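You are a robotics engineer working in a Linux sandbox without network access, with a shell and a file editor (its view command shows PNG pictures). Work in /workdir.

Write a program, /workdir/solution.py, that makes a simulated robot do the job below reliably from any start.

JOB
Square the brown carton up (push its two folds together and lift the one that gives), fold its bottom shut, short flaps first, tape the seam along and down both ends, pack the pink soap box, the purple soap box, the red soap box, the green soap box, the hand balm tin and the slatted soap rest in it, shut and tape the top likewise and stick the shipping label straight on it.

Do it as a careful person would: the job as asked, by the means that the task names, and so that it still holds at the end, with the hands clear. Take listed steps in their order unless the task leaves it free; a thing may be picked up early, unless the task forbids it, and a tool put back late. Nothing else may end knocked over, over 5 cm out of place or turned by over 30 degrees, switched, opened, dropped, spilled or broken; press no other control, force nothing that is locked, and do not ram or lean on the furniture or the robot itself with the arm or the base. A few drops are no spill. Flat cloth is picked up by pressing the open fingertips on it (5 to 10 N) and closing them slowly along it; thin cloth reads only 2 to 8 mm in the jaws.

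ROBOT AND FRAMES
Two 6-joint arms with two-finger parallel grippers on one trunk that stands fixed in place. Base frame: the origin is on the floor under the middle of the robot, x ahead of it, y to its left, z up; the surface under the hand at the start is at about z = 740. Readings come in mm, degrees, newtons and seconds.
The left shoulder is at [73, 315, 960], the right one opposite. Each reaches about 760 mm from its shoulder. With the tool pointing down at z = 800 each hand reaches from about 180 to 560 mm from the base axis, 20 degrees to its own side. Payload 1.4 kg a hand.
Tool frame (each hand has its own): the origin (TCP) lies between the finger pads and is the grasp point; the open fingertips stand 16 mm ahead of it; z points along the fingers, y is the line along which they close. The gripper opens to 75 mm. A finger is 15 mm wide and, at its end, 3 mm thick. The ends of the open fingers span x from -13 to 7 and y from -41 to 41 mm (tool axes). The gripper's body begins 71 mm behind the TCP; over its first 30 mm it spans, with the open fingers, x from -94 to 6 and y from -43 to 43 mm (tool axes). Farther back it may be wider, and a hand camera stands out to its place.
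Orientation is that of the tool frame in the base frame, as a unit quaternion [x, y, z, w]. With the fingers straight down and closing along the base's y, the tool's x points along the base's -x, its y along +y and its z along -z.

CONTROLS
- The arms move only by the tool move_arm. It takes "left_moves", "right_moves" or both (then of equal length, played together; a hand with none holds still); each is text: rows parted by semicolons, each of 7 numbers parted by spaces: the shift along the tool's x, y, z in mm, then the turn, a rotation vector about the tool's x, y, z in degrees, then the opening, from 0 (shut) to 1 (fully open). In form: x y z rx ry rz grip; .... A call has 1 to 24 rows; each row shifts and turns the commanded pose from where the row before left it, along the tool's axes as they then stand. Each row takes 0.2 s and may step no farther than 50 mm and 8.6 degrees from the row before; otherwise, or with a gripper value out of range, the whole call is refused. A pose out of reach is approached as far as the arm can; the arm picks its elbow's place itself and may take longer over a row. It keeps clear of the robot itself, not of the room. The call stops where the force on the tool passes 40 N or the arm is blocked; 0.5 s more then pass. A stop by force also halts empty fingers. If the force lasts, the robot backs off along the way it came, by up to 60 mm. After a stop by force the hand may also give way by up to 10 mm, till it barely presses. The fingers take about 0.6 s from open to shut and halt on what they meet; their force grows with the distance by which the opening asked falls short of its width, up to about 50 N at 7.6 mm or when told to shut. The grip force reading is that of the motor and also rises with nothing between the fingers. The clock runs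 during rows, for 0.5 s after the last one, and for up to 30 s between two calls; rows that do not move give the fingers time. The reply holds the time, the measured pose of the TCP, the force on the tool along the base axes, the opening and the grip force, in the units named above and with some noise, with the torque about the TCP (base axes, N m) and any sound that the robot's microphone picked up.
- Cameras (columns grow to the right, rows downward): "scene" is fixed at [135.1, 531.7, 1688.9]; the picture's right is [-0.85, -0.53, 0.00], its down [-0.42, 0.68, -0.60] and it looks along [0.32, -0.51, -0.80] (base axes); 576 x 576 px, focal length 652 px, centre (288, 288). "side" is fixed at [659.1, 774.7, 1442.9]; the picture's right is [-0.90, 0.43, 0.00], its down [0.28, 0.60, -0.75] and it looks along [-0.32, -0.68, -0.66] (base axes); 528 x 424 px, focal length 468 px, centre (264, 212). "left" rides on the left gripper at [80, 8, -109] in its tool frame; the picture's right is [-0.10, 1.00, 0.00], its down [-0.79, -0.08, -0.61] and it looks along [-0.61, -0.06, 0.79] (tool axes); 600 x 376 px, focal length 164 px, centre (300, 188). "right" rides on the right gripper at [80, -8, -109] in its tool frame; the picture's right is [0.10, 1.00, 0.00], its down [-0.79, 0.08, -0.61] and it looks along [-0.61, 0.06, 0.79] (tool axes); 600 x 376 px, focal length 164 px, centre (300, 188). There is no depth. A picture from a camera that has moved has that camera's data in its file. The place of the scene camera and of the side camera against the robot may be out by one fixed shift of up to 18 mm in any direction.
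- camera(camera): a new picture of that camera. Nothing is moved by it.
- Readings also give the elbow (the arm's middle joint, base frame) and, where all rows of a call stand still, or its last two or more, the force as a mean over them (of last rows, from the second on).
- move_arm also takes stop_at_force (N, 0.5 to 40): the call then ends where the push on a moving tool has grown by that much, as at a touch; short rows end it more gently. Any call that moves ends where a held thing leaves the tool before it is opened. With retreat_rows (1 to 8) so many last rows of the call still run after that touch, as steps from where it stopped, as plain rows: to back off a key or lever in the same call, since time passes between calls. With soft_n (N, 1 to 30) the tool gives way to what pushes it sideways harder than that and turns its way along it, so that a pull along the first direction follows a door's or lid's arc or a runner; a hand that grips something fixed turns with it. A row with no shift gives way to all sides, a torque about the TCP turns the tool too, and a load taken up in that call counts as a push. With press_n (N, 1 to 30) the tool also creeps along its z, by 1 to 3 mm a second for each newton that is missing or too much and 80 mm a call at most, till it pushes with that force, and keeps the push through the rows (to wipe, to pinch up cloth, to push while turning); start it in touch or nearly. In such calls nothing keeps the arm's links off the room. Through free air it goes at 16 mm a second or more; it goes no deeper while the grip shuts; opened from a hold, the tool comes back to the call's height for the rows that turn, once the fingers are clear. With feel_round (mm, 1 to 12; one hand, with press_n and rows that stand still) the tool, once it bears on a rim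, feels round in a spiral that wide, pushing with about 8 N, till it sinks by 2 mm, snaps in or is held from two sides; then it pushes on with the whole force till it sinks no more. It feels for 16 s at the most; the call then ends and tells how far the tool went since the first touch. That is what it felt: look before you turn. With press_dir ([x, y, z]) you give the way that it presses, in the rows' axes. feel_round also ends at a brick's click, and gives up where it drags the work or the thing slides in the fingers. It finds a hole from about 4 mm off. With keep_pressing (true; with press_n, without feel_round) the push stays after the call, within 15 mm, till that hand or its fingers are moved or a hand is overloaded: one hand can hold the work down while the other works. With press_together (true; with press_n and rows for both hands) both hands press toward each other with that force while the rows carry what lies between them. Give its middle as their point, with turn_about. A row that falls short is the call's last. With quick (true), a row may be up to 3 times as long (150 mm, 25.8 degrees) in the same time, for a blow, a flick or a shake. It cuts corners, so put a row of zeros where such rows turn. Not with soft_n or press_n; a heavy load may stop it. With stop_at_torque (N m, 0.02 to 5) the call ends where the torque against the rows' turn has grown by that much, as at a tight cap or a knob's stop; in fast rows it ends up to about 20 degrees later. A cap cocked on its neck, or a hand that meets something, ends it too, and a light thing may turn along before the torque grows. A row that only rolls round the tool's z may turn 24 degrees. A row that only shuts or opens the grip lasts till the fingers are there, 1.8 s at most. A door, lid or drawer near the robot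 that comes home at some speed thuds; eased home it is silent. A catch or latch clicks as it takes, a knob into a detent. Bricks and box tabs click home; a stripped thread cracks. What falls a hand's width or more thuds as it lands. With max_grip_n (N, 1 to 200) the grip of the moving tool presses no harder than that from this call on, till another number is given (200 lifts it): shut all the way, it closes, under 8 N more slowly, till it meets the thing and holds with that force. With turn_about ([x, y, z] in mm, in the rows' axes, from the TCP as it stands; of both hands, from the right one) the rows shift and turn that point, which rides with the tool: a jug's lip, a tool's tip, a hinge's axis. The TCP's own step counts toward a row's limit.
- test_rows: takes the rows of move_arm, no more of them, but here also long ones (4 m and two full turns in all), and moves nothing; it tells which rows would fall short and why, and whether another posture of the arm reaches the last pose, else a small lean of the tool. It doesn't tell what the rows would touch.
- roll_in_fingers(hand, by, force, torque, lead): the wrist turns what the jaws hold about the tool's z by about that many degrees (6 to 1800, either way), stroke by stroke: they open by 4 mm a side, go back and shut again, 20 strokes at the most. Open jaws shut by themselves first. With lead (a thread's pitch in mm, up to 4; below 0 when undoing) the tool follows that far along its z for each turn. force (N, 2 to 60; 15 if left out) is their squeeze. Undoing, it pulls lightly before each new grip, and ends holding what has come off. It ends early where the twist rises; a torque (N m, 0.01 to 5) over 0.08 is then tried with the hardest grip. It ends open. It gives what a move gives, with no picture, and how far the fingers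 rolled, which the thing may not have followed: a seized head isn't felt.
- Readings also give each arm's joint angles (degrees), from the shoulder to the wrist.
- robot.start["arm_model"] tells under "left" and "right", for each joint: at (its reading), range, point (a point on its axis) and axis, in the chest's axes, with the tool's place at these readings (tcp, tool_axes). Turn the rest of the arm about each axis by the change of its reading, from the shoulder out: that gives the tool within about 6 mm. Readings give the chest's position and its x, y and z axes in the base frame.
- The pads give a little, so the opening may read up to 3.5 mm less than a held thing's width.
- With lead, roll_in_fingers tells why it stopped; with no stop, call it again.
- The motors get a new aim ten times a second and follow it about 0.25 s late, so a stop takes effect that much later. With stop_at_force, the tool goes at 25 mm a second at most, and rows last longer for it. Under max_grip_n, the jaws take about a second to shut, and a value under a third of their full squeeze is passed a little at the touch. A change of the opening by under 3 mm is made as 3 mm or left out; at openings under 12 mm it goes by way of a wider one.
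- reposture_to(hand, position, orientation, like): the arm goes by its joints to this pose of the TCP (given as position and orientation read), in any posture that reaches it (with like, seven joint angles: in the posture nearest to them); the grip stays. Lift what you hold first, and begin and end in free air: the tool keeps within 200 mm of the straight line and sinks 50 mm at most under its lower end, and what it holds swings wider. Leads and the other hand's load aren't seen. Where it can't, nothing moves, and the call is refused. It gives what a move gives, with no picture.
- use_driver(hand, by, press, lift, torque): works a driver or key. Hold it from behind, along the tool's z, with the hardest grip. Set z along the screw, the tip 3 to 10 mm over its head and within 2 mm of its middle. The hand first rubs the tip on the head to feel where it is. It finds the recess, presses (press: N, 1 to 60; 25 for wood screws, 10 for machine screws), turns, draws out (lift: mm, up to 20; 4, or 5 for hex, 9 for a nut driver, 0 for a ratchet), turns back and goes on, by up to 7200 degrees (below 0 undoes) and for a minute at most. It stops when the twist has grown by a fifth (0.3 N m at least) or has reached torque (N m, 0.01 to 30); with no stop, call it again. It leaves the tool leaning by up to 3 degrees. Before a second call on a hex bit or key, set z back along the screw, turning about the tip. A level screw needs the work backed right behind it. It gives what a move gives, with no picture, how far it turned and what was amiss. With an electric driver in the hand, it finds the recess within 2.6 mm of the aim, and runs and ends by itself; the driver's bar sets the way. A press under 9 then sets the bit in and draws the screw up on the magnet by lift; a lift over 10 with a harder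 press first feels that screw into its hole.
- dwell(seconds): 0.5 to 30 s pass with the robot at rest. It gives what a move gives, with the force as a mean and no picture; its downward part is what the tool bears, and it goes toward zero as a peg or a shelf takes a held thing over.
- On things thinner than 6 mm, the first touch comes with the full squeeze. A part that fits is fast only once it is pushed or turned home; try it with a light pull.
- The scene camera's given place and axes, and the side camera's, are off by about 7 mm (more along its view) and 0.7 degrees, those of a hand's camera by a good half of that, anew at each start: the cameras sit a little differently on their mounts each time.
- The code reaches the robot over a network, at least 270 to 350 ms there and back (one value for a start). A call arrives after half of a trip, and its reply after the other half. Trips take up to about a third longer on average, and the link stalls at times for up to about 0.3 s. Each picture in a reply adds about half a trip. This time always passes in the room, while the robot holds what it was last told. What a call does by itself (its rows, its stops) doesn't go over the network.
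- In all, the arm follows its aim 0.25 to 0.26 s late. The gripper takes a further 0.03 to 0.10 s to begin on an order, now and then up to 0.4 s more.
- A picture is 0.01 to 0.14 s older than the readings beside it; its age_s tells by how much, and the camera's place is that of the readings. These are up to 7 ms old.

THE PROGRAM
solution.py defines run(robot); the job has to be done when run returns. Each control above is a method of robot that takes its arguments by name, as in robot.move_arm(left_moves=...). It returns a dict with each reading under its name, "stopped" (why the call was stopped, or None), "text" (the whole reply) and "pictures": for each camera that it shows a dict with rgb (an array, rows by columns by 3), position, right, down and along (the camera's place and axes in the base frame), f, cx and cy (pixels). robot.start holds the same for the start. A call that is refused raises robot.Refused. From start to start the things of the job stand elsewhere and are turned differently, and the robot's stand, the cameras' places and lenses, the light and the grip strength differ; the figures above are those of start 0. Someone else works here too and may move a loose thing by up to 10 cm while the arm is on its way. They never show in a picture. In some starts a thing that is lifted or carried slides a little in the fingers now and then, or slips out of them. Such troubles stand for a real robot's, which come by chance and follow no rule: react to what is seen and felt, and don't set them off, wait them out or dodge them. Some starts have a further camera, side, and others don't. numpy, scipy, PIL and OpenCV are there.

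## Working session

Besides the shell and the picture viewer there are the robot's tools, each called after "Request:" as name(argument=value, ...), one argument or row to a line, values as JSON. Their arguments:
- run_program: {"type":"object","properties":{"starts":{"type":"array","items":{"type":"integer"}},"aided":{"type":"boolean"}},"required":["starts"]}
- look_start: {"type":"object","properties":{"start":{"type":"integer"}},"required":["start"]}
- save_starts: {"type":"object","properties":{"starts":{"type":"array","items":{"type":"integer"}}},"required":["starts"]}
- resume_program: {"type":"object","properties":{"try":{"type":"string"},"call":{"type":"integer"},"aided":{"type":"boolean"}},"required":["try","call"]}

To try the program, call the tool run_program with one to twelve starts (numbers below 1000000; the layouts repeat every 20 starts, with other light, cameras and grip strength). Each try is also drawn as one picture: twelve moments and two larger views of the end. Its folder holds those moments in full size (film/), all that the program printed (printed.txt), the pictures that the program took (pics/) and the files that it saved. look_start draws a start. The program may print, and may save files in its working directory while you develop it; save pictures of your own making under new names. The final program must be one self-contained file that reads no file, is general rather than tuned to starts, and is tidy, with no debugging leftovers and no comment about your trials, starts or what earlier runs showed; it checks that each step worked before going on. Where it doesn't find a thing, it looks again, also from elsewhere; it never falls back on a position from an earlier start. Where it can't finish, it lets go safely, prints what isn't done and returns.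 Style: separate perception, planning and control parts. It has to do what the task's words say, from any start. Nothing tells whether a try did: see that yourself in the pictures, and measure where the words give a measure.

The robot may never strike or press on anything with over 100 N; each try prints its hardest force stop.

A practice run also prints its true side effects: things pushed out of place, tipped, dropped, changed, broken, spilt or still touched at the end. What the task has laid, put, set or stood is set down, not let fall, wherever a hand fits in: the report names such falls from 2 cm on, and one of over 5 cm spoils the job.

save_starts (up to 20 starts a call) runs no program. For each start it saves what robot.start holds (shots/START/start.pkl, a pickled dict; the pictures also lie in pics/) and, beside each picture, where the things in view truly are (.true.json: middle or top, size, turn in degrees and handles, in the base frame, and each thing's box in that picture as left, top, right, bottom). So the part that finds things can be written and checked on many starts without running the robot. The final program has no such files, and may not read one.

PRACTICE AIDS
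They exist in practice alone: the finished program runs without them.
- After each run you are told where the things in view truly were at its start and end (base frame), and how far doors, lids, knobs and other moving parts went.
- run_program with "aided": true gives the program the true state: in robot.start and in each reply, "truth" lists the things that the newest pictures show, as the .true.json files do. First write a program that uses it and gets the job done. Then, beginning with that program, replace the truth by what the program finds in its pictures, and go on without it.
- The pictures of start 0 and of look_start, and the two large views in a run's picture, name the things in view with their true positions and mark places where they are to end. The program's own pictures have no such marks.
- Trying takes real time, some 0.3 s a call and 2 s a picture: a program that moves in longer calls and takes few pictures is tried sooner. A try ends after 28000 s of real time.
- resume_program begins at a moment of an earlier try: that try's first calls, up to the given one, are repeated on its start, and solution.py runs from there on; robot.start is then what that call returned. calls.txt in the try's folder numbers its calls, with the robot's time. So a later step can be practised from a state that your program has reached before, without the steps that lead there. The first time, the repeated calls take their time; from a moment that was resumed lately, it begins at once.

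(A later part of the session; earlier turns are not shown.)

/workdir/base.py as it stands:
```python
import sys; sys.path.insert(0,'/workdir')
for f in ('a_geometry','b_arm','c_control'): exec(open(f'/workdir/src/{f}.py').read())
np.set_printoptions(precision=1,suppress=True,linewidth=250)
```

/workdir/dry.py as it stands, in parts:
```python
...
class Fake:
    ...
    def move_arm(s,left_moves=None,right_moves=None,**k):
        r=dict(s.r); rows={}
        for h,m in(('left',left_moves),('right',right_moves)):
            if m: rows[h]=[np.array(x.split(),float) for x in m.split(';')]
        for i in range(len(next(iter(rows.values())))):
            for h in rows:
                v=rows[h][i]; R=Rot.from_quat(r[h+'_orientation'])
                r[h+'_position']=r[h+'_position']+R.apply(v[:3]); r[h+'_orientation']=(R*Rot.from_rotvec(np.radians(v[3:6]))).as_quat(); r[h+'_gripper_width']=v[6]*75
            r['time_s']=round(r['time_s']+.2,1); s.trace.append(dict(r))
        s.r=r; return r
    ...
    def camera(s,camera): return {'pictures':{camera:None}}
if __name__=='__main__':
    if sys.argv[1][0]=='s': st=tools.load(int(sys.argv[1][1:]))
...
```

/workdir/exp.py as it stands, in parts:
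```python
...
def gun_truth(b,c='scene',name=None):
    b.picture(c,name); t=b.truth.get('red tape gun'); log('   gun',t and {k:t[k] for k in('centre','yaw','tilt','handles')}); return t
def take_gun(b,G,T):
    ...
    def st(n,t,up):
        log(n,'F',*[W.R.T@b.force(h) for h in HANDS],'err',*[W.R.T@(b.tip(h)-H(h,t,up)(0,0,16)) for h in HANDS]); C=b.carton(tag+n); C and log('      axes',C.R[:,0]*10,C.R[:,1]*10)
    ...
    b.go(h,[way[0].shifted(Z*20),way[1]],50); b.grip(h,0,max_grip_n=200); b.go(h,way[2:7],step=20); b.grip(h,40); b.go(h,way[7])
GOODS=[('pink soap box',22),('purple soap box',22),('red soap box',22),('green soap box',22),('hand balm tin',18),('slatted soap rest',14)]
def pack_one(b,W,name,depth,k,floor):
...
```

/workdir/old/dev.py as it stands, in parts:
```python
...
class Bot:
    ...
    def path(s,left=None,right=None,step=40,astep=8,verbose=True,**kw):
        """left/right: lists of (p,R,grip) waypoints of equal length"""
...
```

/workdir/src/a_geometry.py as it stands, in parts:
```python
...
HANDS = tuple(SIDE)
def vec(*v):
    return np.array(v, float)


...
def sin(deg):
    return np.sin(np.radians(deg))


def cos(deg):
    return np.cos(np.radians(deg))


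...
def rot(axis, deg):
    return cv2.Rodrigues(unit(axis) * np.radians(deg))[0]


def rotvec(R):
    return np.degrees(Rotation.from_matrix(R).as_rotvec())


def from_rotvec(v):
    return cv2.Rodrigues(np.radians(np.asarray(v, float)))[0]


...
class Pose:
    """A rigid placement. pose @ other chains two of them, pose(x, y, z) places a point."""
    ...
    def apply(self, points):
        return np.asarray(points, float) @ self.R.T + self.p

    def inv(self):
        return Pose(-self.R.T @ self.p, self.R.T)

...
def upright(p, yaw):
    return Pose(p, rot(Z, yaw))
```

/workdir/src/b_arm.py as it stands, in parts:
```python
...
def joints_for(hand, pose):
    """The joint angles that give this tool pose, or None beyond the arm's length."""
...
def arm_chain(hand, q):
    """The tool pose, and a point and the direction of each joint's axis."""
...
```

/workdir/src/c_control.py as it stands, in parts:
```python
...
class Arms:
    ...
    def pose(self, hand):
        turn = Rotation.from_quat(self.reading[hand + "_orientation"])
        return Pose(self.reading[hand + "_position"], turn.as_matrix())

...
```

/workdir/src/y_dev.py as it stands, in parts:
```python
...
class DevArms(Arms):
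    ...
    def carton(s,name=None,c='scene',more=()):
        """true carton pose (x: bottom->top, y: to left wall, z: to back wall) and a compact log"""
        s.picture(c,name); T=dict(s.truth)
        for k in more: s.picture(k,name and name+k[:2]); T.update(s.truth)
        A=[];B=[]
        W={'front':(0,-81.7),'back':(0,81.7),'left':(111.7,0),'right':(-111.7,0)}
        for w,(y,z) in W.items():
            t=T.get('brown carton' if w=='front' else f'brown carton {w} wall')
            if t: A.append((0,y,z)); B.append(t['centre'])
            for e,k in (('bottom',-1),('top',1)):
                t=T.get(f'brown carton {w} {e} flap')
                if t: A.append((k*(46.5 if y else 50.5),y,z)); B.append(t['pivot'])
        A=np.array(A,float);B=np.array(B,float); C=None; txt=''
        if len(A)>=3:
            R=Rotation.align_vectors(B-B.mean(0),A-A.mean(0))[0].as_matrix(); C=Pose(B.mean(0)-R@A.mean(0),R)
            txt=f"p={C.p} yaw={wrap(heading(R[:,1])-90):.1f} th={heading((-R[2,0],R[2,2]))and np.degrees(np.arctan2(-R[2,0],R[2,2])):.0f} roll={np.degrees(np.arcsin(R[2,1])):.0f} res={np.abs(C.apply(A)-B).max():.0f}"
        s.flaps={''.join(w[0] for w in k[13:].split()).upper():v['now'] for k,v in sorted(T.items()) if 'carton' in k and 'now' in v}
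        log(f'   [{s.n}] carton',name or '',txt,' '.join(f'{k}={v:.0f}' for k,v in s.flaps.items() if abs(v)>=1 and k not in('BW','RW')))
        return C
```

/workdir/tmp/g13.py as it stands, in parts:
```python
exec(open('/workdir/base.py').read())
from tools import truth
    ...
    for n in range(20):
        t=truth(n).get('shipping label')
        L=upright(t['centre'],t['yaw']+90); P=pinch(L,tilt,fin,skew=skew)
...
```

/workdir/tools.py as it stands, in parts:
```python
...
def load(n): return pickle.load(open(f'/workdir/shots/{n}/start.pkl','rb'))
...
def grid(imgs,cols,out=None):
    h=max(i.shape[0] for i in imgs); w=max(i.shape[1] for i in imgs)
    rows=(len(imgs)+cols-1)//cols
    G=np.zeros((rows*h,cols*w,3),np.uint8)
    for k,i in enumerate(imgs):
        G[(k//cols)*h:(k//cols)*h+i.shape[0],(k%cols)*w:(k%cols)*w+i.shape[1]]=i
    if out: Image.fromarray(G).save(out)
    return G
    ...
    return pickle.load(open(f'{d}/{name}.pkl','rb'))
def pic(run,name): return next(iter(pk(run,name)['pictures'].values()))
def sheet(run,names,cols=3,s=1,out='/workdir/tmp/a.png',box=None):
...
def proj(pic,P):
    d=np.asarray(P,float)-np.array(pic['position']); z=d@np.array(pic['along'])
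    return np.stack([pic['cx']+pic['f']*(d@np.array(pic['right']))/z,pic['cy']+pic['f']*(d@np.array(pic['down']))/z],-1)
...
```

View /workdir/tmp/a.png

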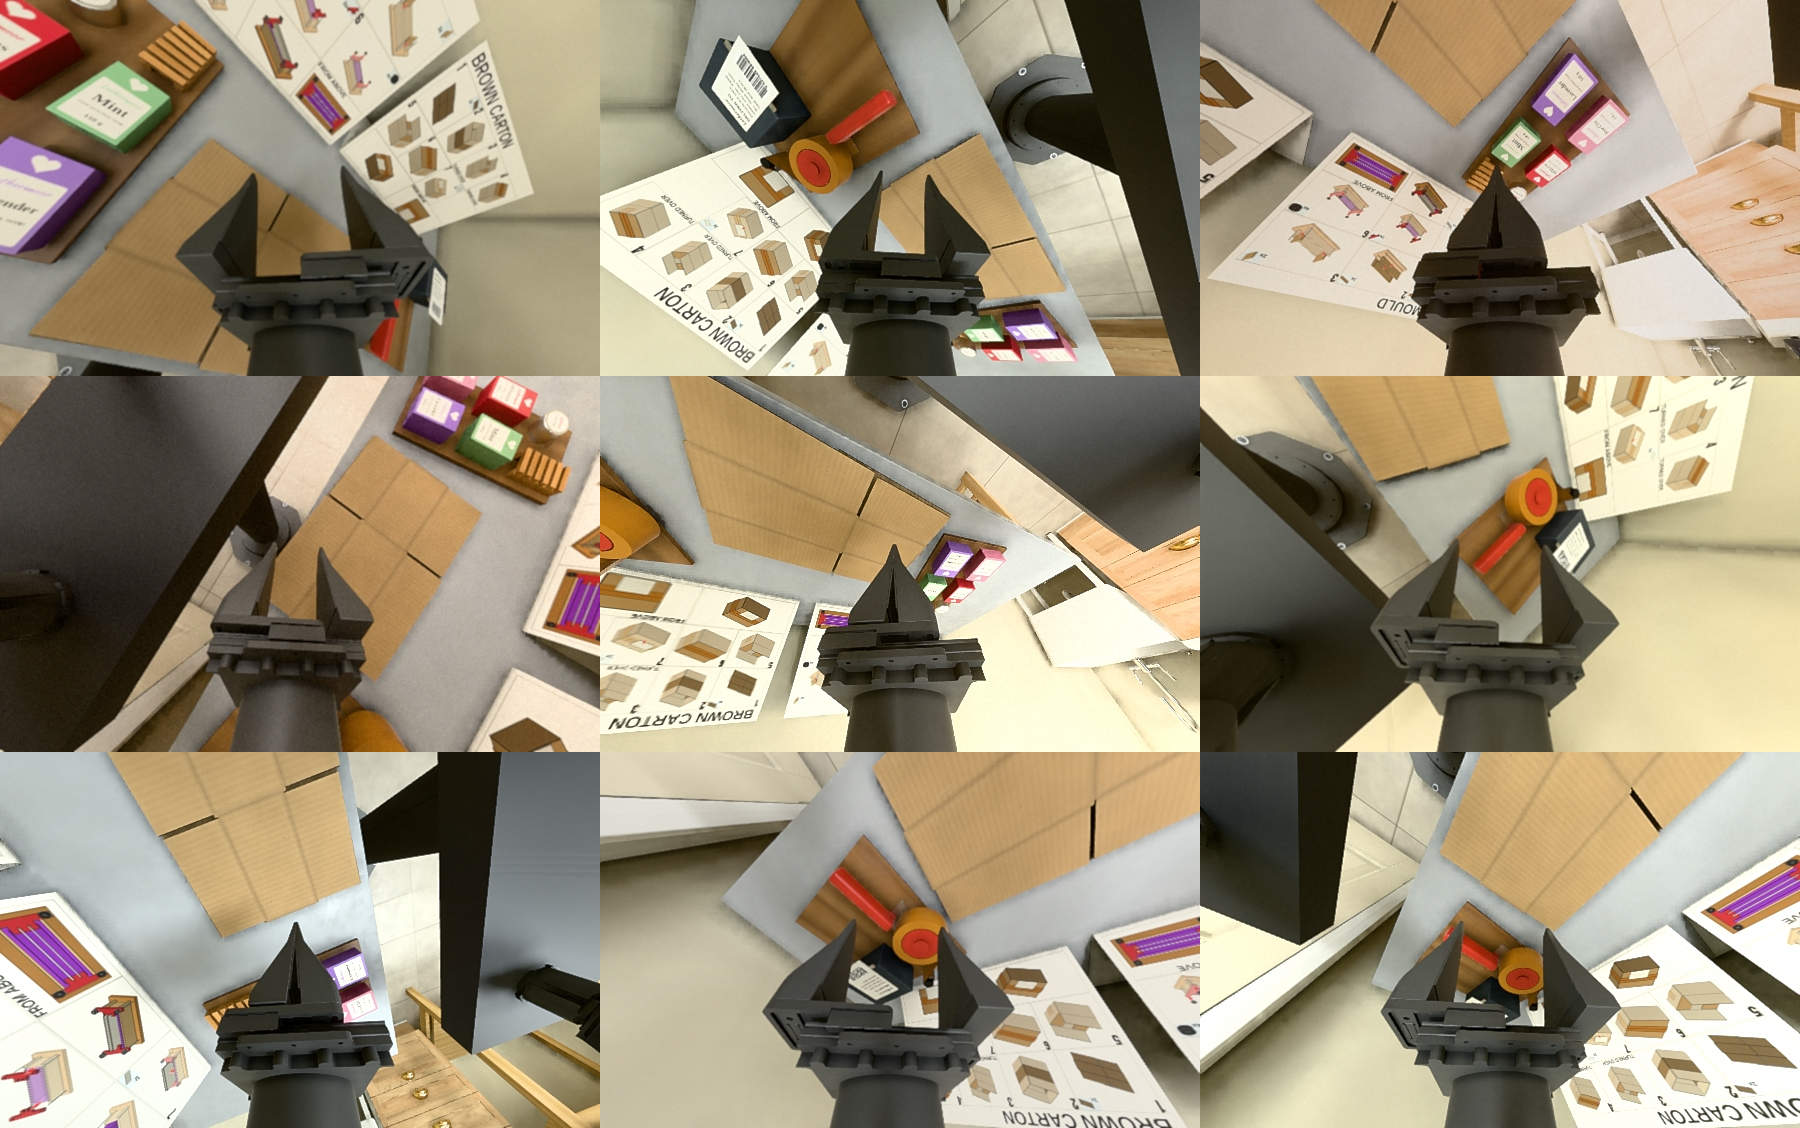

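```bash
cd /workdir; mkdir -p dev; cat > dev/camsolve.py <<'EOF'
exec(open('/workdir/base.py').read())
import pickle,glob,os
from tools import grid
class Block:
    def __init__(s,pose,size,kind='',thin=False): s.pose,s.size,s.kind,s.thin=pose,np.array(size,float),kind,thin
def carton_blocks(C,shear=90,flaps={}):
    d=vec(0,-cos(shear),sin(shear)); n=vec(0,sin(shear),cos(shear)); o=vec(0,0,-80)
    walls={'front':(o,Y,-Z,220,50.5),'back':(o+160*d,-Y,Z,220,50.5),'left':(o+110*Y+80*d,d,n,160,46.5),'right':(o-110*Y+80*d,-d,-n,160,46.5)}
    out=[]
    for w,(c,t,nn,L,h) in walls.items():
        F=C@Pose(c+1.75*nn,np.c_[X,np.cross(nn,X),nn]); out.append(Block(F,(2*h,L,3.5),'carton',True))
        for e,k in(('bottom',-1),('top',1)):
            out.append(Block(F@Pose(k*h*X,rot(Y,k*flaps.get(w+' '+e,0)))@Pose(k*40*X),(80,L-6,3.5),'carton',True))
    return out
def hits(blocks,o,D):
    """ray parameter of first hit per block (M,N)"""
    R=np.array([b.pose.R for b in blocks]); P=np.array([b.pose.p for b in blocks]); H=np.array([b.size for b in blocks])/2
    O=np.einsum('mi,mij->mj',o-P,R)[:,None]; Dl=np.einsum('ni,mij->mnj',D,R); Dl[np.abs(Dl)<1e-9]=1e-9
    a=(-H[:,None]-O)/Dl; b=(H[:,None]-O)/Dl
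    near=np.minimum(a,b).max(2); far=np.maximum(a,b).min(2)
    return np.where((near<far)&(near>0),near,np.inf)
def cam_of(p): return Pose(p['position'],Rotation.from_matrix(np.c_[p['right'],p['down'],p['along']]).as_matrix())
def project(p,cam,P):
    q=cam.inv().apply(P); return q[...,:2]/np.maximum(q[...,2:],1)*p['f']+(p['cx']-.5,p['cy']-.5)
def rays(p,cam,uv): return np.c_[(uv-(p['cx']-.5,p['cy']-.5))/p['f'],np.ones(len(uv))]@cam.R.T
def own_hand(w):
    m=np.zeros((376,600),np.uint8); h=w*.62
    cv2.fillPoly(m,[np.int32([(200,255),(400,255),(400,330),(372,345),(378,376),(225,376),(228,345),(200,330)])],1)
    for s in(1,-1): cv2.fillPoly(m,[np.int32([(297+s*(h-12),160),(297+s*(h+14),160),(297+s*(w*1.0+62),245),(297+s*(w*1.0+60),300),(297+s*(w*.6-10),300)])],1)
    return m
def outline(p,cam,blocks,mask,spacing=5):
    P=[];T=[];I=[]
    for i,b in enumerate(blocks):
        if not b.kind: continue
        e=b.pose.inv().apply(cam.p); h=b.size/2
        for a in range(3):
            if b.size[a]<8: continue
            j,k=(a+1)%3,(a+2)%3
            for sj in(1,-1):
              for sk in(1,-1):
                if (e[j]*sj>h[j])+(e[k]*sk>h[k])!=1: continue
                c=np.zeros(3); c[j]=sj*h[j]; c[k]=sk*h[k]
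                n=max(2,int(b.size[a]*p['f']/max(100,np.linalg.norm(e-c))/spacing))
                q=np.tile(c,(n,1)); q[:,a]=((np.arange(n)+.5)/n-.5)*(b.size[a]-4)
                P.append(b.pose.apply(q)); T.append(np.tile(b.pose.R[:,a],(n,1))); I+= [i]*n
    P=np.vstack(P);T=np.vstack(T);I=np.array(I); uv=project(p,cam,P)
    H,W=mask.shape; ok=(cam.inv().apply(P)[:,2]>30)&(uv[:,0]>4)&(uv[:,0]<W-5)&(uv[:,1]>4)&(uv[:,1]<H-5)
    P,T,I,uv=P[ok],T[ok],I[ok],uv[ok]; ok=mask[uv[:,1].astype(int),uv[:,0].astype(int)]==0; P,T,I,uv=P[ok],T[ok],I[ok],uv[ok]
    t=project(p,cam,P+T)-uv; N=np.c_[-t[:,1],t[:,0]]/np.linalg.norm(t,axis=1)[:,None]
    ok=hits(blocks,cam.p,P-cam.p).min(0)>.985
    kinds=np.array([b.kind for b in blocks]+['-'])
    side=[]
    for s in(1.5,-1.5):
        h=hits(blocks,cam.p,rays(p,cam,uv+s*N)); side.append(kinds[np.where(np.isfinite(h.min(0)),h.argmin(0),-1)])
    ok&=(side[0]!=side[1])&(side[0]!='')&(side[1]!='')
    return P[ok],N[ok],I[ok]
def feat(rgb):
    lab=cv2.cvtColor(rgb.astype(np.float32)/255,cv2.COLOR_RGB2Lab); lab[...,0]*=.6; return cv2.GaussianBlur(lab,(0,0),.7)
def sample(im,uv):
    uv=uv.astype(np.float32); sh=uv.shape[:-1]; u=uv.reshape(sh[0],-1,2)
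    return cv2.remap(im,u[...,0],u[...,1],cv2.INTER_LINEAR,borderMode=cv2.BORDER_REPLICATE).reshape(*sh,-1)
def nudged(cam,x): return cam@Pose(x[:3],from_rotvec(x[3:6]))
def solve(p,blocks,mask,cam=None,span=6):
    cam=cam or cam_of(p); F=feat(p['rgb'])
    P,N,I=outline(p,cam,blocks,mask,7)
    if len(P)<25: return None
    B=cv2.GaussianBlur(F,(0,0),1.6); gx=cv2.Sobel(B,-1,1,0)/8; gy=cv2.Sobel(B,-1,0,1)/8
    J=np.dstack([(gx*gx).sum(2),(gx*gy).sum(2),(gy*gy).sum(2)]); J/= (J[...,0]+J[...,2]+2.0)[...,None]; J[mask>0]=0
    g=np.arange(-span,span+.1,.75); rv=np.array(np.meshgrid(g,g,g)).reshape(3,-1).T
    q=np.einsum('ni,mij->mnj',cam.inv().apply(P),Rotation.from_rotvec(np.radians(rv)).as_matrix()); uv=q[...,:2]/np.maximum(q[...,2:],1)*p['f']+(p['cx']-.5,p['cy']-.5)
    j=sample(J,uv); sc=((j[...,0]-j[...,2])*(N[:,0]**2-N[:,1]**2)+4*j[...,1]*N[:,0]*N[:,1]).mean(1)
    cam=cam@Pose(R=from_rotvec(rv[sc.argmax()])); c0=cam
    for L in(8,6,4,3,2.5,2):
        P,N,I=outline(p,cam,blocks,mask,4); uv=project(p,cam,P); s=np.arange(-L-1,L+1.01,.5)
        if len(P)<25: return None
        pr=sample(F,uv[:,None]+s[None,:,None]*N[:,None]); d=np.linalg.norm(pr[:,2:]-pr[:,:-2],axis=2); s=s[1:-1]
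        i=np.clip((d*np.exp(-.5*(s/L)**2)).argmax(1),1,len(s)-2); r=np.arange(len(i))
        for _ in range(2): i=np.clip(i+(d[r,i+1]>d[r,i]).astype(int)-(d[r,i-1]>d[r,i]),1,len(s)-2)
        a,b,c=d[r,i-1],d[r,i],d[r,i+1]; off=s[i]+.5*np.clip(.5*(a-c)/np.minimum(a-2*b+c,-1e-6),-1,1); w=np.clip(b/5,0,1); goal=uv+off[:,None]*N
        def res(x):
            c=nudged(cam,x); return np.r_[((project(p,c,P)-goal)*N).sum(1)*w,(c.p-c0.p)/15]
        o=least_squares(res,np.zeros(6),loss='cauchy',f_scale=max(.5,L/5)); cam=nudged(cam,o.x)
    e=o.fun[:-3]; good=((np.abs(e)<.9)&(w>.5)); cov=np.linalg.inv(o.jac.T@o.jac+1e-9*np.eye(6))
    return cam,good.mean(),len(P),np.sqrt(np.diag(cov))*1.5,(P,good,I)
def truth_blocks(T):
    B=[]
    for k,t in T.items():
        if 'soap box' in k or 'board' in k or k=='shipping label': B.append(Block(upright(vec(*t['centre'])+Z*(.5 if 'label' not in k else 0),t['yaw']),np.maximum(t['size'],.3),k))
        elif k in('hand balm tin','slatted soap rest','label feeder','red tape gun'): B.append(Block(upright(t['centre'],t['yaw']),vec(*t['size'])-(0,0,2),''))
    t=T['brown carton']; B+=carton_blocks(upright((*t['centre'][:2],823.5),t['yaw']+90),2)
    B.append(Block(Pose((20,0,865)),(226,766,66),''))
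    return B
def draw(p,cam,P,good=None):
    im=p['rgb'].copy()
    for i,u in enumerate(project(p,cam,P)): cv2.circle(im,tuple(np.int32(u*16)),14,(0,255,0) if good is None or good[i] else (0,0,255),-1,cv2.LINE_AA,4)
    return im
if __name__=='__main__':
    out=[]; ims=[]
    for s in (3,0,13,8):
        fs=sorted(glob.glob(f'/workdir/runs/062_start{s}/[lr][0-9]*.pkl')); R=[pickle.load(open(f,'rb')) for f in fs]
        T={t['name']:t for r in R for t in r['truth']}; B=truth_blocks(T)
        for f,r in zip(fs,R):
            h,p=next(iter(r['pictures'].items())); m=own_hand(r['state'][h+'_gripper_width']); o=solve(p,B,m)
            if not o: continue
            cam,g,n,sd,(P,good,I)=o; st=r['state']
            out.append(dict(start=s,hand=h,name=os.path.basename(f)[:-4],cam=(cam.p,cam.R),given=(cam_of(p).p,cam_of(p).R),good=g,n=n,sd=sd,state=st))
            if len(ims)<9 and len(out)%7==0:
                im=draw(p,cam,P,good); im[cv2.Canny(m*255,1,1)>0]=(255,255,0); cv2.putText(im,f'{g:.2f}',(5,20),0,.7,(255,0,255),2); ims.append(im)
    pickle.dump(out,open('/workdir/tmp/cams.pkl','wb')); grid(ims,3,'/workdir/tmp/a.png')
    print(len(out),np.percentile([o['good'] for o in out],[10,25,50,75,90])*100)
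EOF
time python3 dev/camsolve.py
```

```text
303 [77.  82.  87.  91.9 95.6]
real	0m55.131s
user	0m54.732s
sys	0m1.735s
```

View /workdir/tmp/a.png

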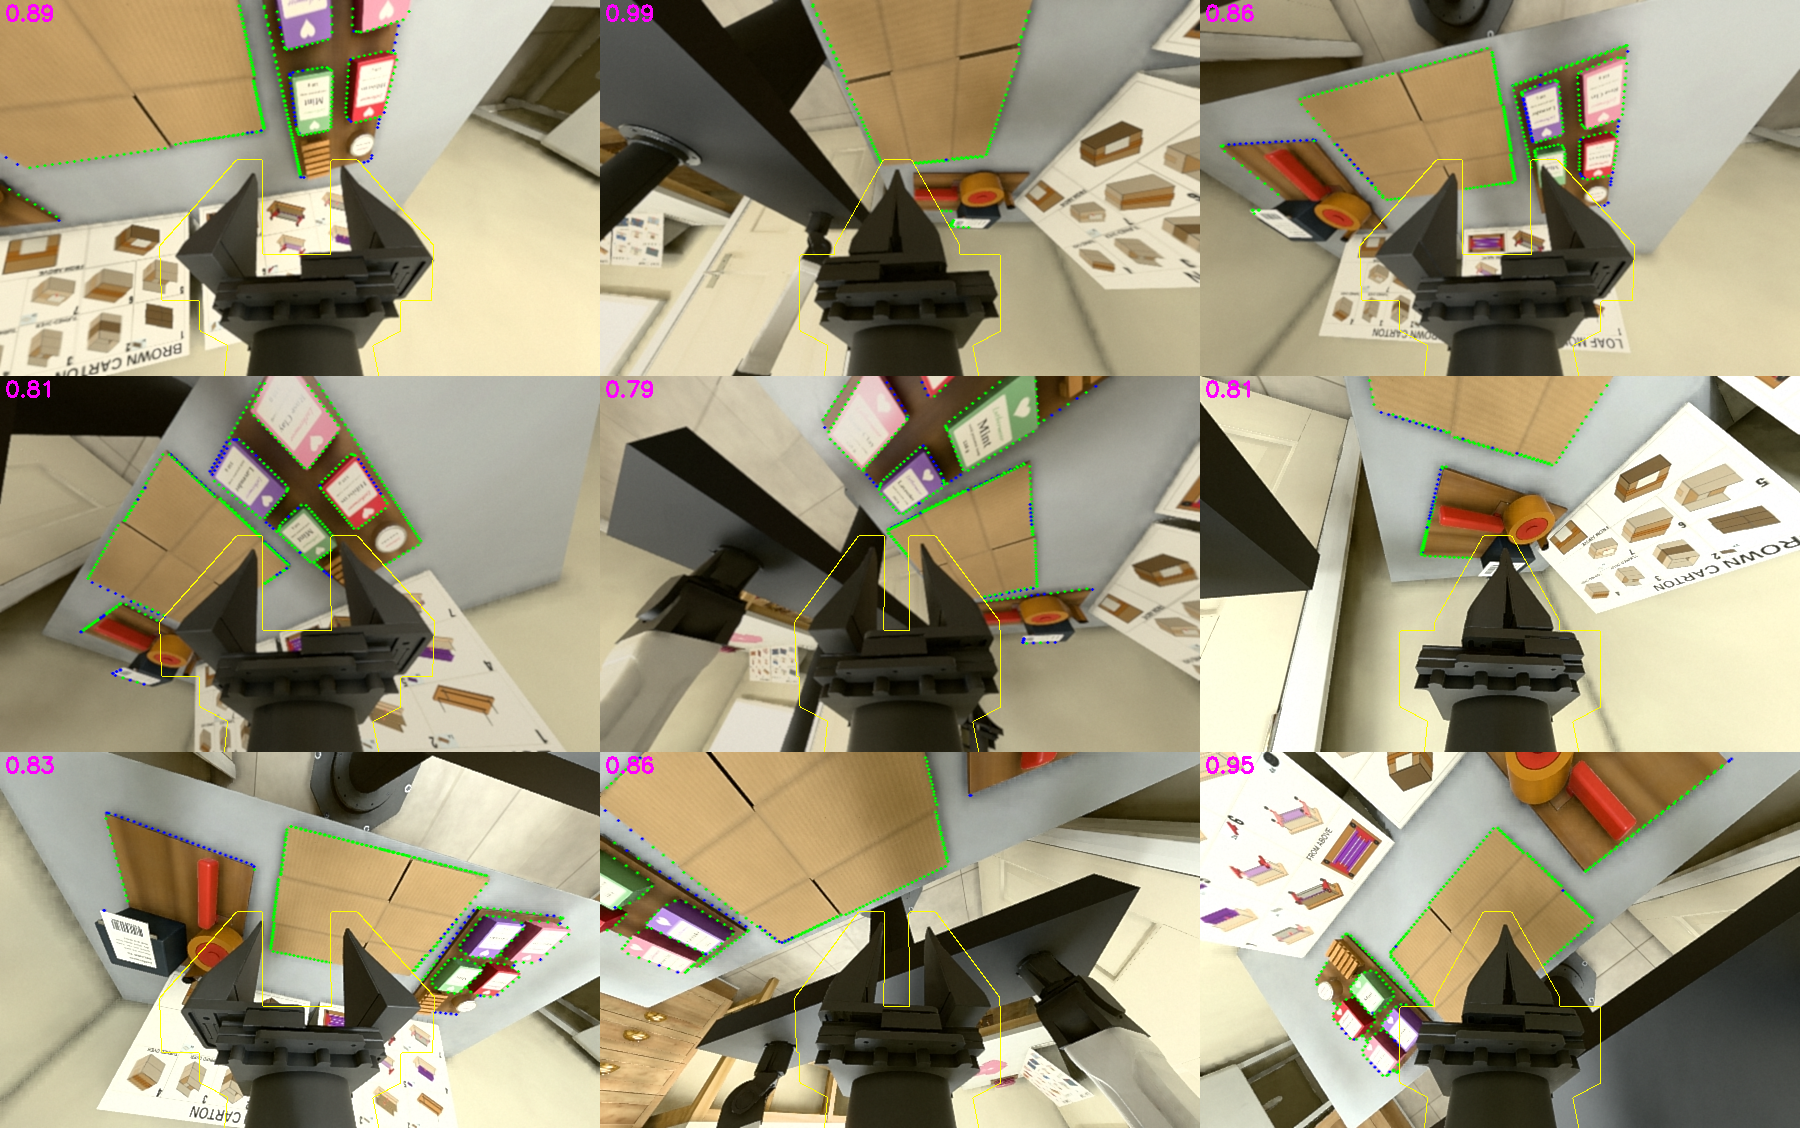

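```bash
cd /workdir; cat > dev/err1.py <<'EOF'
exec(open('/workdir/base.py').read())
import pickle
D=pickle.load(open('/workdir/tmp/cams.pkl','rb'))
def prep(d):
    h=d['hand']; st=d['state']; d['tool']=Pose(st[h+'_position'],Rotation.from_quat(st[h+'_orientation']).as_matrix())
    d['C']=Pose(*d['cam']); d['G']=Pose(*d['given']); d['mount']=d['tool'].inv()@d['G']; d['true']=d['C']@d['mount'].inv()
    d['q']=joints_for(h,d['tool']); qt=joints_for(h,d['true']); d['dq']=qt-d['q'] if qt is not None else np.zeros(6)
    _,pts,ax=arm_chain(h,d['q']); d['tau']=np.cross(ax,d['tool'](-30,0,-100)-pts)@(-Z)
for d in D: prep(d)
D=[d for d in D if d['good']>.7 and d['sd'][3:].max()<.8 and d['sd'][:3].max()<3.5]
if __name__=='__main__':
  print(len(D))
  for s,h in((3,'left'),(0,'right')):
    print(s,h)
    for d in D:
        if d['start']==s and d['hand']==h: print(f"{d['name']:5}",'dq',d['dq'],'tau',d['tau'][3:].round(),'tip',d['true'](0,0,16)-d['tool'](0,0,16),'rot',rotvec(d['true'].R@d['tool'].R.T))
  for s in (3,0,13,8):
    for h in HANDS:
        M=[d['mount'] for d in D if d['start']==s and d['hand']==h]; print(s,h,np.mean([m.p for m in M],0),np.std([m.p for m in M],0),rotvec(M[0].R))
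EOF
python3 dev/err1.py
```

```text
200
3 left
l0    dq [ 0.8  2.5 -2.6  1.4 -0.7  4.4] tau [ 79. -39.  -9.] tip [ 9.9 -3.9 -6.6] rot [ 4.2  1.5 -2.1]
l1    dq [-0.1  1.3 -1.   0.7  0.1  3.1] tau [-10.  19.   4.] tip [ 1.9  1.7 -3.2] rot [ 0.2  0.1 -3.1]
l11   dq [ 0.   1.7 -0.9  0.2  0.1  3.2] tau [ 21. -49.  -2.] tip [ 4.9 -2.5 -5.6] rot [ 1.8  2.3 -2.5]
l11a  dq [-0.2  1.8 -0.9  0.2  0.1  3.2] tau [ 21. -49.  -2.] tip [ 4.6 -4.2 -5.8] rot [ 1.9  2.3 -2.8]
l12   dq [ 0.3  3.4 -4.7  3.4 -0.7  3.4] tau [  6. -10.  -2.] tip [ 2.3  2.2 -3.6] rot [ 0.6  2.9 -3. ]
l13   dq [-0.2  0.7  0.4 -0.3 -1.3  2.9] tau [-10.  14.  -1.] tip [-3.3 -5.7 -3. ] rot [-1.6  0.3 -3. ]
l14   dq [ 1.1  1.7 -1.5  1.5 -0.3  4.1] tau [-0. 11.  1.] tip [ 4.5  7.7 -4.6] rot [ 1.3  1.2 -3.1]
l15   dq [ 0.1  2.1 -1.5  1.2 -0.1  3.2] tau [31. 40.  7.] tip [ 1.5  1.2 -6. ] rot [ 0.7 -0.  -2.5]
l15a  dq [ 0.3  2.2 -1.6  1.2 -0.2  3.2] tau [33. 40.  7.] tip [ 2.6  2.1 -6. ] rot [ 0.7 -0.1 -2.3]
l15b  dq [ 0.1  2.  -1.4  1.  -0.2  3.1] tau [32. 40.  7.] tip [ 1.1  0.9 -5.9] rot [ 0.7 -0.1 -2.6]
l16   dq [ 0.6  2.9 -2.9  1.8 -0.4  3.4] tau [ 4.  3. -0.] tip [ 7.3 -1.  -4.6] rot [ 0.1  1.  -2.7]
l19   dq [-0.3  1.3 -0.2 -0.  -0.1  2.7] tau [23. 23.  5.] tip [-1.3 -0.  -5.4] rot [ 0.5  0.4 -2.9]
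l19a  dq [-0.2  1.1  0.1 -0.2 -0.1  2.6] tau [23. 23.  5.] tip [-1.6  0.4 -5.6] rot [ 0.5  0.3 -2.7]
l19b  dq [-0.4  1.1  0.  -0.2 -0.1  2.6] tau [23. 22.  5.] tip [-1.9 -0.2 -5.6] rot [ 0.6  0.3 -2.9]
l20   dq [ 0.6  2.7 -2.9  2.3 -0.6  3.5] tau [5. 5. 0.] tip [ 2.2  3.4 -3.3] rot [ 0.6  2.2 -3. ]
l21   dq [ 0.6  2.1 -1.7  1.2 -0.5  3.7] tau [-4.  8.  1.] tip [ 2.6  3.5 -3.7] rot [ 0.2  1.5 -3.1]
l23   dq [-0.   3.2 -0.7 -1.   0.5  2.8] tau [-13. -58.   4.] tip [ 4.9 -5.2 -6.4] rot [ 2.9  2.2 -1.9]
l23a  dq [-0.   3.2 -0.6 -1.   0.5  2.8] tau [-13. -58.   4.] tip [ 4.8 -5.1 -6.5] rot [ 3.   2.2 -1.9]
l23b  dq [ 0.2  3.1 -0.6 -1.   0.5  2.8] tau [-14. -58.   4.] tip [ 4.8 -4.1 -6.3] rot [ 2.9  2.1 -1.7]
l25   dq [-0.1  2.6 -3.   2.6 -0.   2.7] tau [25. 15.  3.] tip [ 0.8  0.7 -4.5] rot [ 0.6  1.8 -2.7]
l3    dq [-0.1  1.1 -1.1  0.7 -0.2  3. ] tau [-13.  -5.   0.] tip [ 2.   0.6 -2.5] rot [-0.1  0.8 -3.1]
l3a   dq [ 0.2  1.2 -1.1  0.8 -0.2  3. ] tau [-13.  -5.   0.] tip [ 2.   2.1 -2.8] rot [-0.2  0.9 -2.9]
l3b   dq [-0.1  1.2 -1.1  0.8 -0.1  3. ] tau [-12.  -5.   0.] tip [ 2.   0.5 -2.5] rot [-0.   0.8 -3.1]
l4    dq [ 1.   2.  -1.4  0.6 -0.4  4. ] tau [-13. -15.   1.] tip [ 6.9 -0.4 -5.3] rot [ 0.4  1.4 -3. ]
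l5    dq [ 0.7  1.4 -0.7  0.4 -0.1  3.6] tau [-14.   3.  -2.] tip [ 1.5  4.3 -4.1] rot [ 0.9  1.5 -2.8]
l6    dq [ 0.4  1.2 -0.6  0.5 -0.4  3.3] tau [-10.   0.  -1.] tip [-0.9  2.9 -3.1] rot [ 0.   1.5 -2.9]
l7    dq [-0.5  2.2 -1.8  0.6 -0.2  2.8] tau [-16.  -1.   1.] tip [ 6.6 -5.2 -3.5] rot [-0.5  0.5 -3.2]
l7a   dq [-0.5  2.1 -1.7  0.5 -0.2  2.8] tau [-16.  -1.   1.] tip [ 6.7 -5.  -3.6] rot [-0.5  0.4 -3.2]
l7b   dq [-0.2  2.2 -1.9  0.6 -0.3  2.9] tau [-15.  -1.   1.] tip [ 7.  -4.  -3.4] rot [-0.6  0.5 -3. ]
l9    dq [ 0.3  2.7 -3.1  2.5 -0.5  3.4] tau [-7. 12.  1.] tip [ 1.7  2.4 -3.3] rot [-0.   1.8 -3.1]
0 right
r13   dq [-0.2 -4.   3.6 -3.3  0.1 -1.4] tau [-3. 19. -1.] tip [ 1.7 -0.4 11.3] rot [ 1.1 -3.5  1.2]
r15   dq [ 2.3 -4.5  3.8 -3.2 -0.5  1.1] tau [-16.  -3.   0.] tip [-7.3  9.4  6.7] rot [ 1.3 -3.8  1.2]
r15a  dq [ 2.4 -4.5  3.9 -3.3 -0.5  1.3] tau [-17.  -3.   0.] tip [-7.5  9.9  6.5] rot [ 1.4 -3.8  1.1]
r17   dq [-0.5 -3.2  3.4 -4.   0.8 -1.7] tau [-20.   9.  -2.] tip [3.8 2.2 2.1] rot [ 3.2 -2.6  1.1]
r19   dq [ 0.9 -4.4  4.  -4.3  0.2  0.1] tau [-6. 13. -1.] tip [-3.   5.   3.8] rot [ 3.7 -3.   0.8]
r19b  dq [ 0.9 -4.4  4.  -4.3  0.2  0. ] tau [-6. 13. -1.] tip [-2.7  4.8  4. ] rot [ 3.7 -2.9  0.8]
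r22   dq [-0.3 -4.7  6.3 -5.4  0.  -1.6] tau [  9. -61.  -5.] tip [-8.  -5.5  7.6] rot [ 1.7 -4.8  0.7]
r23   dq [ 3.3 -3.4  3.7 -2.3 -1.2  2.9] tau [ 6. 48.  4.] tip [-16.    4.8   4.1] rot [ 2.9 -2.5  0.9]
r23a  dq [ 3.5 -3.6  4.  -2.5 -1.1  2.8] tau [ 6. 49.  5.] tip [-17.    5.2   3.7] rot [ 3.  -2.5  1.2]
r23b  dq [ 3.3 -3.5  3.8 -2.3 -1.1  2.8] tau [ 5. 48.  4.] tip [-15.8   4.3   4.1] rot [ 2.9 -2.4  0.9]
r4    dq [ 0.2 -4.1  3.1 -3.9 -0.1 -1.1] tau [-48. -48.   2.] tip [-1.7  0.1  3. ] rot [ 1.  -5.6  1. ]
r5    dq [ 2.1 -6.3  3.4 -2.  -1.2  1. ] tau [27. 11.  3.] tip [-6.4  2.3  9.3] rot [ 1.7 -4.6  0.8]
r7    dq [ 1.4 -6.1  7.8 -6.   0.1  0.4] tau [14. 37.  7.] tip [-12.6   4.2   2.8] rot [ 1.9 -4.1  1. ]
r7a   dq [ 1.5 -6.1  7.8 -6.  -0.   0.5] tau [13. 38.  7.] tip [-13.1   5.    2.8] rot [ 1.8 -4.1  1.1]
r7b   dq [ 1.3 -6.1  7.6 -5.9  0.   0.4] tau [14. 38.  7.] tip [-12.3   3.7   3.4] rot [ 1.8 -4.1  0.9]
3 left [  80.6    7.6 -110. ] [0.9 0.8 0.4] [-28.3 -31.4  91.7]
3 right [  80.8   -7.7 -109.1] [0.6 1.  0.4] [-30.7 -27.6  81. ]
0 left [  79.9    8.2 -109.6] [1.1 0.6 0.6] [-28.5 -31.3  91.8]
0 right [  79.4   -7.7 -109. ] [0.6 0.7 0.5] [-30.5 -27.7  81.1]
13 left [  79.5    8.1 -109.6] [1.3 1.1 0.6] [-28.4 -31.4  91.8]
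13 right [  79.5   -8.  -108.8] [0.5 1.3 0.4] [-30.7 -27.8  81.2]
8 left [  80.     7.2 -109.9] [1.2 1.4 0.6] [-28.6 -31.4  91.7]
8 right [  80.    -8.6 -108.7] [1.3 0.8 0.7] [-30.4 -27.7  81. ]
```

```bash
cd /workdir; cat > dev/err2.py <<'EOF'
exec(open('/workdir/dev/err1.py').read().split("if __name__")[0])
from tools import load
M={}
for h in HANDS:
    L=[]
    for n in range(20):
        s=load(n); p=s['pictures'][h]; T=Pose(s[h+'_position'],Rotation.from_quat(s[h+'_orientation']).as_matrix()); L.append(T.inv()@Pose(p['position'],np.c_[p['right'],p['down'],p['along']]))
    M[h]=Pose(np.mean([m.p for m in L],0),Rotation.from_matrix([m.R for m in L]).mean().as_matrix())
    with np.printoptions(precision=3): print(h,M[h].p,np.std([m.p for m in L],0),rotvec(M[h].R),M[h].R.T.ravel())
for d in D:
    d['tool']=d['G']@M[d['hand']].inv(); d['q']=joints_for(d['hand'],d['tool']); _,d['pts'],d['ax']=arm_chain(d['hand'],d['q'])
keys=sorted({(d['start'],d['hand']) for d in D})
def pred(d,o,dl,g):
    # g: sag per joint (6) [deg per 100 mm lever], com x, com z
    tau=np.cross(d['ax'],d['tool'](g[6],0,g[7])-d['pts'])@(-Z)/100
    T=arm_chain(d['hand'],d['q']+o+g[:6]*tau)[0]
    return T,T@M[d['hand']]@Pose(dl[:3],from_rotvec(dl[3:]))
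def one(d,o,dl,g):
    E=d['C'].inv()@pred(d,o,dl,g)[1]; return np.r_[E.p,rotvec(E.R)]
def res(x,w=1):
    r=[]
    for d in D:
        k=keys.index((d['start'],d['hand'])); v=x[8+12*k:20+12*k]
        r.append(one(d,v[:6],v[6:],x[:8])/(np.hypot(d['sd'],(1,1,1,.2,.2,.2)) if w else 1))
    if not w: return np.array(r)
    v=x[8:].reshape(-1,12)
    return np.r_[np.ravel(r),(v/(3,3,3,3,3,3,3,3,3,.4,.4,.4)).ravel(),(x[6:8]-(-30,-100))/50]
x0=np.r_[np.zeros(6),-30,-100,np.zeros(12*len(keys))]
o=least_squares(res,x0,loss='soft_l1',max_nfev=12,x_scale='jac')
with np.printoptions(precision=2):
    print('shared',o.x[:8])
    R=res(o.x,0)
    for i,k in enumerate(keys):
        m=[j for j,d in enumerate(D) if (d['start'],d['hand'])==k]; print(k,len(m),o.x[8+12*i:14+12*i],o.x[14+12*i:20+12*i],'rms',np.sqrt((R[m]**2).mean(0)))
pickle.dump((o.x,keys),open('/workdir/tmp/errfit.pkl','wb'))
for i,k in enumerate(keys):
    v=o.x[8+12*i:20+12*i]; E=np.array([pred(d,v[:6],v[6:],o.x[:8])[0](0,0,16)-d['tool'](0,0,16) for d in D if (d['start'],d['hand'])==k]); print(k,'tip err mean',E.mean(0),'sd',E.std(0))
EOF
time python3 dev/err2.py
```

```text
left [  80.444    8.187 -109.825] [1.167 1.065 0.287] [-28.454 -31.362  91.751] [-0.097  0.995 -0.    -0.787 -0.077 -0.612 -0.609 -0.059  0.791]
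right [  80.428   -7.929 -108.978] [0.952 1.198 0.189] [-30.559 -27.731  81.094] [ 0.097  0.995  0.    -0.787  0.077 -0.612 -0.609  0.059  0.791]
shared [  0.    -0.     0.1    0.43  -0.13  -0.94 -39.69 -97.08]
(0, 'left') 34 [-0.17  1.16 -1.18  1.01 -0.19  2.24] [ 2.82  2.17  3.6   0.03 -0.25  0.54] rms [2.   1.83 1.45 0.35 0.34 0.24]
(0, 'right') 15 [ 1.01 -3.06  5.7  -7.01 -0.15 -0.01] [  4.05   3.33 -13.33  -0.22  -0.03  -0.1 ] rms [3.13 6.59 2.63 0.53 0.53 0.24]
(3, 'left') 30 [ 0.04  1.52 -1.77  1.24 -0.21  2.51] [ 2.77 -0.47  2.22  0.11 -0.33  0.45] rms [2.06 2.87 1.8  0.41 0.27 0.22]
(3, 'right') 22 [-0.67  2.73 -3.07  3.11 -0.77 -2.04] [-1.   -4.25 -4.79  0.1  -0.08 -0.22] rms [3.24 3.91 2.57 0.57 0.49 0.2 ]
(8, 'left') 32 [-0.4  -1.76  3.08 -3.92  1.02 -2.02] [ 0.77  1.   -5.15 -0.21  0.5  -0.36] rms [1.65 2.97 1.82 0.34 0.26 0.31]
(8, 'right') 19 [ 0.54  1.8  -2.3   2.53 -2.76  0.32] [ 3.82 -2.17  0.79  0.34 -0.08 -0.14] rms [2.34 2.75 1.12 0.26 0.35 0.22]
(13, 'left') 33 [-1.4  -3.29  3.32 -3.99  0.93 -0.4 ] [ 4.33 -1.2  -3.4  -0.78  0.29 -0.04] rms [4.46 5.37 3.32 0.52 0.53 0.39]
(13, 'right') 15 [ 0.7  -0.92  1.59 -1.91 -0.62 -4.44] [-1.49  3.73 -1.8  -0.23  0.1   0.22] rms [2.02 1.64 1.19 0.29 0.38 0.18]
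(0, 'left') tip err mean [-0.7 -0.9 -2.5] sd [1.5 1.4 1.2]
(0, 'right') tip err mean [-2.9  4.3 -8.1] sd [3.7 2.2 3. ]
(3, 'left') tip err mean [ 1.4 -0.4 -1.7] sd [1.4 1.9 1.4]
(3, 'right') tip err mean [ 2.9 -5.4 -1.3] sd [1.9 2.1 2.6]
(8, 'left') tip err mean [ 0.3  0.3 -4.1] sd [2.3 2.  2.2]
(8, 'right') tip err mean [ 1.4 -4.   1.3] sd [1.6 2.1 4.2]
(13, 'left') tip err mean [-1.5 -5.   3.1] sd [3.  1.9 3.7]
(13, 'right') tip err mean [-0.7  1.5 -2.4] sd [3.  2.5 1.4]
real	0m50.869s
user	0m52.147s
sys	0m0.100s
```

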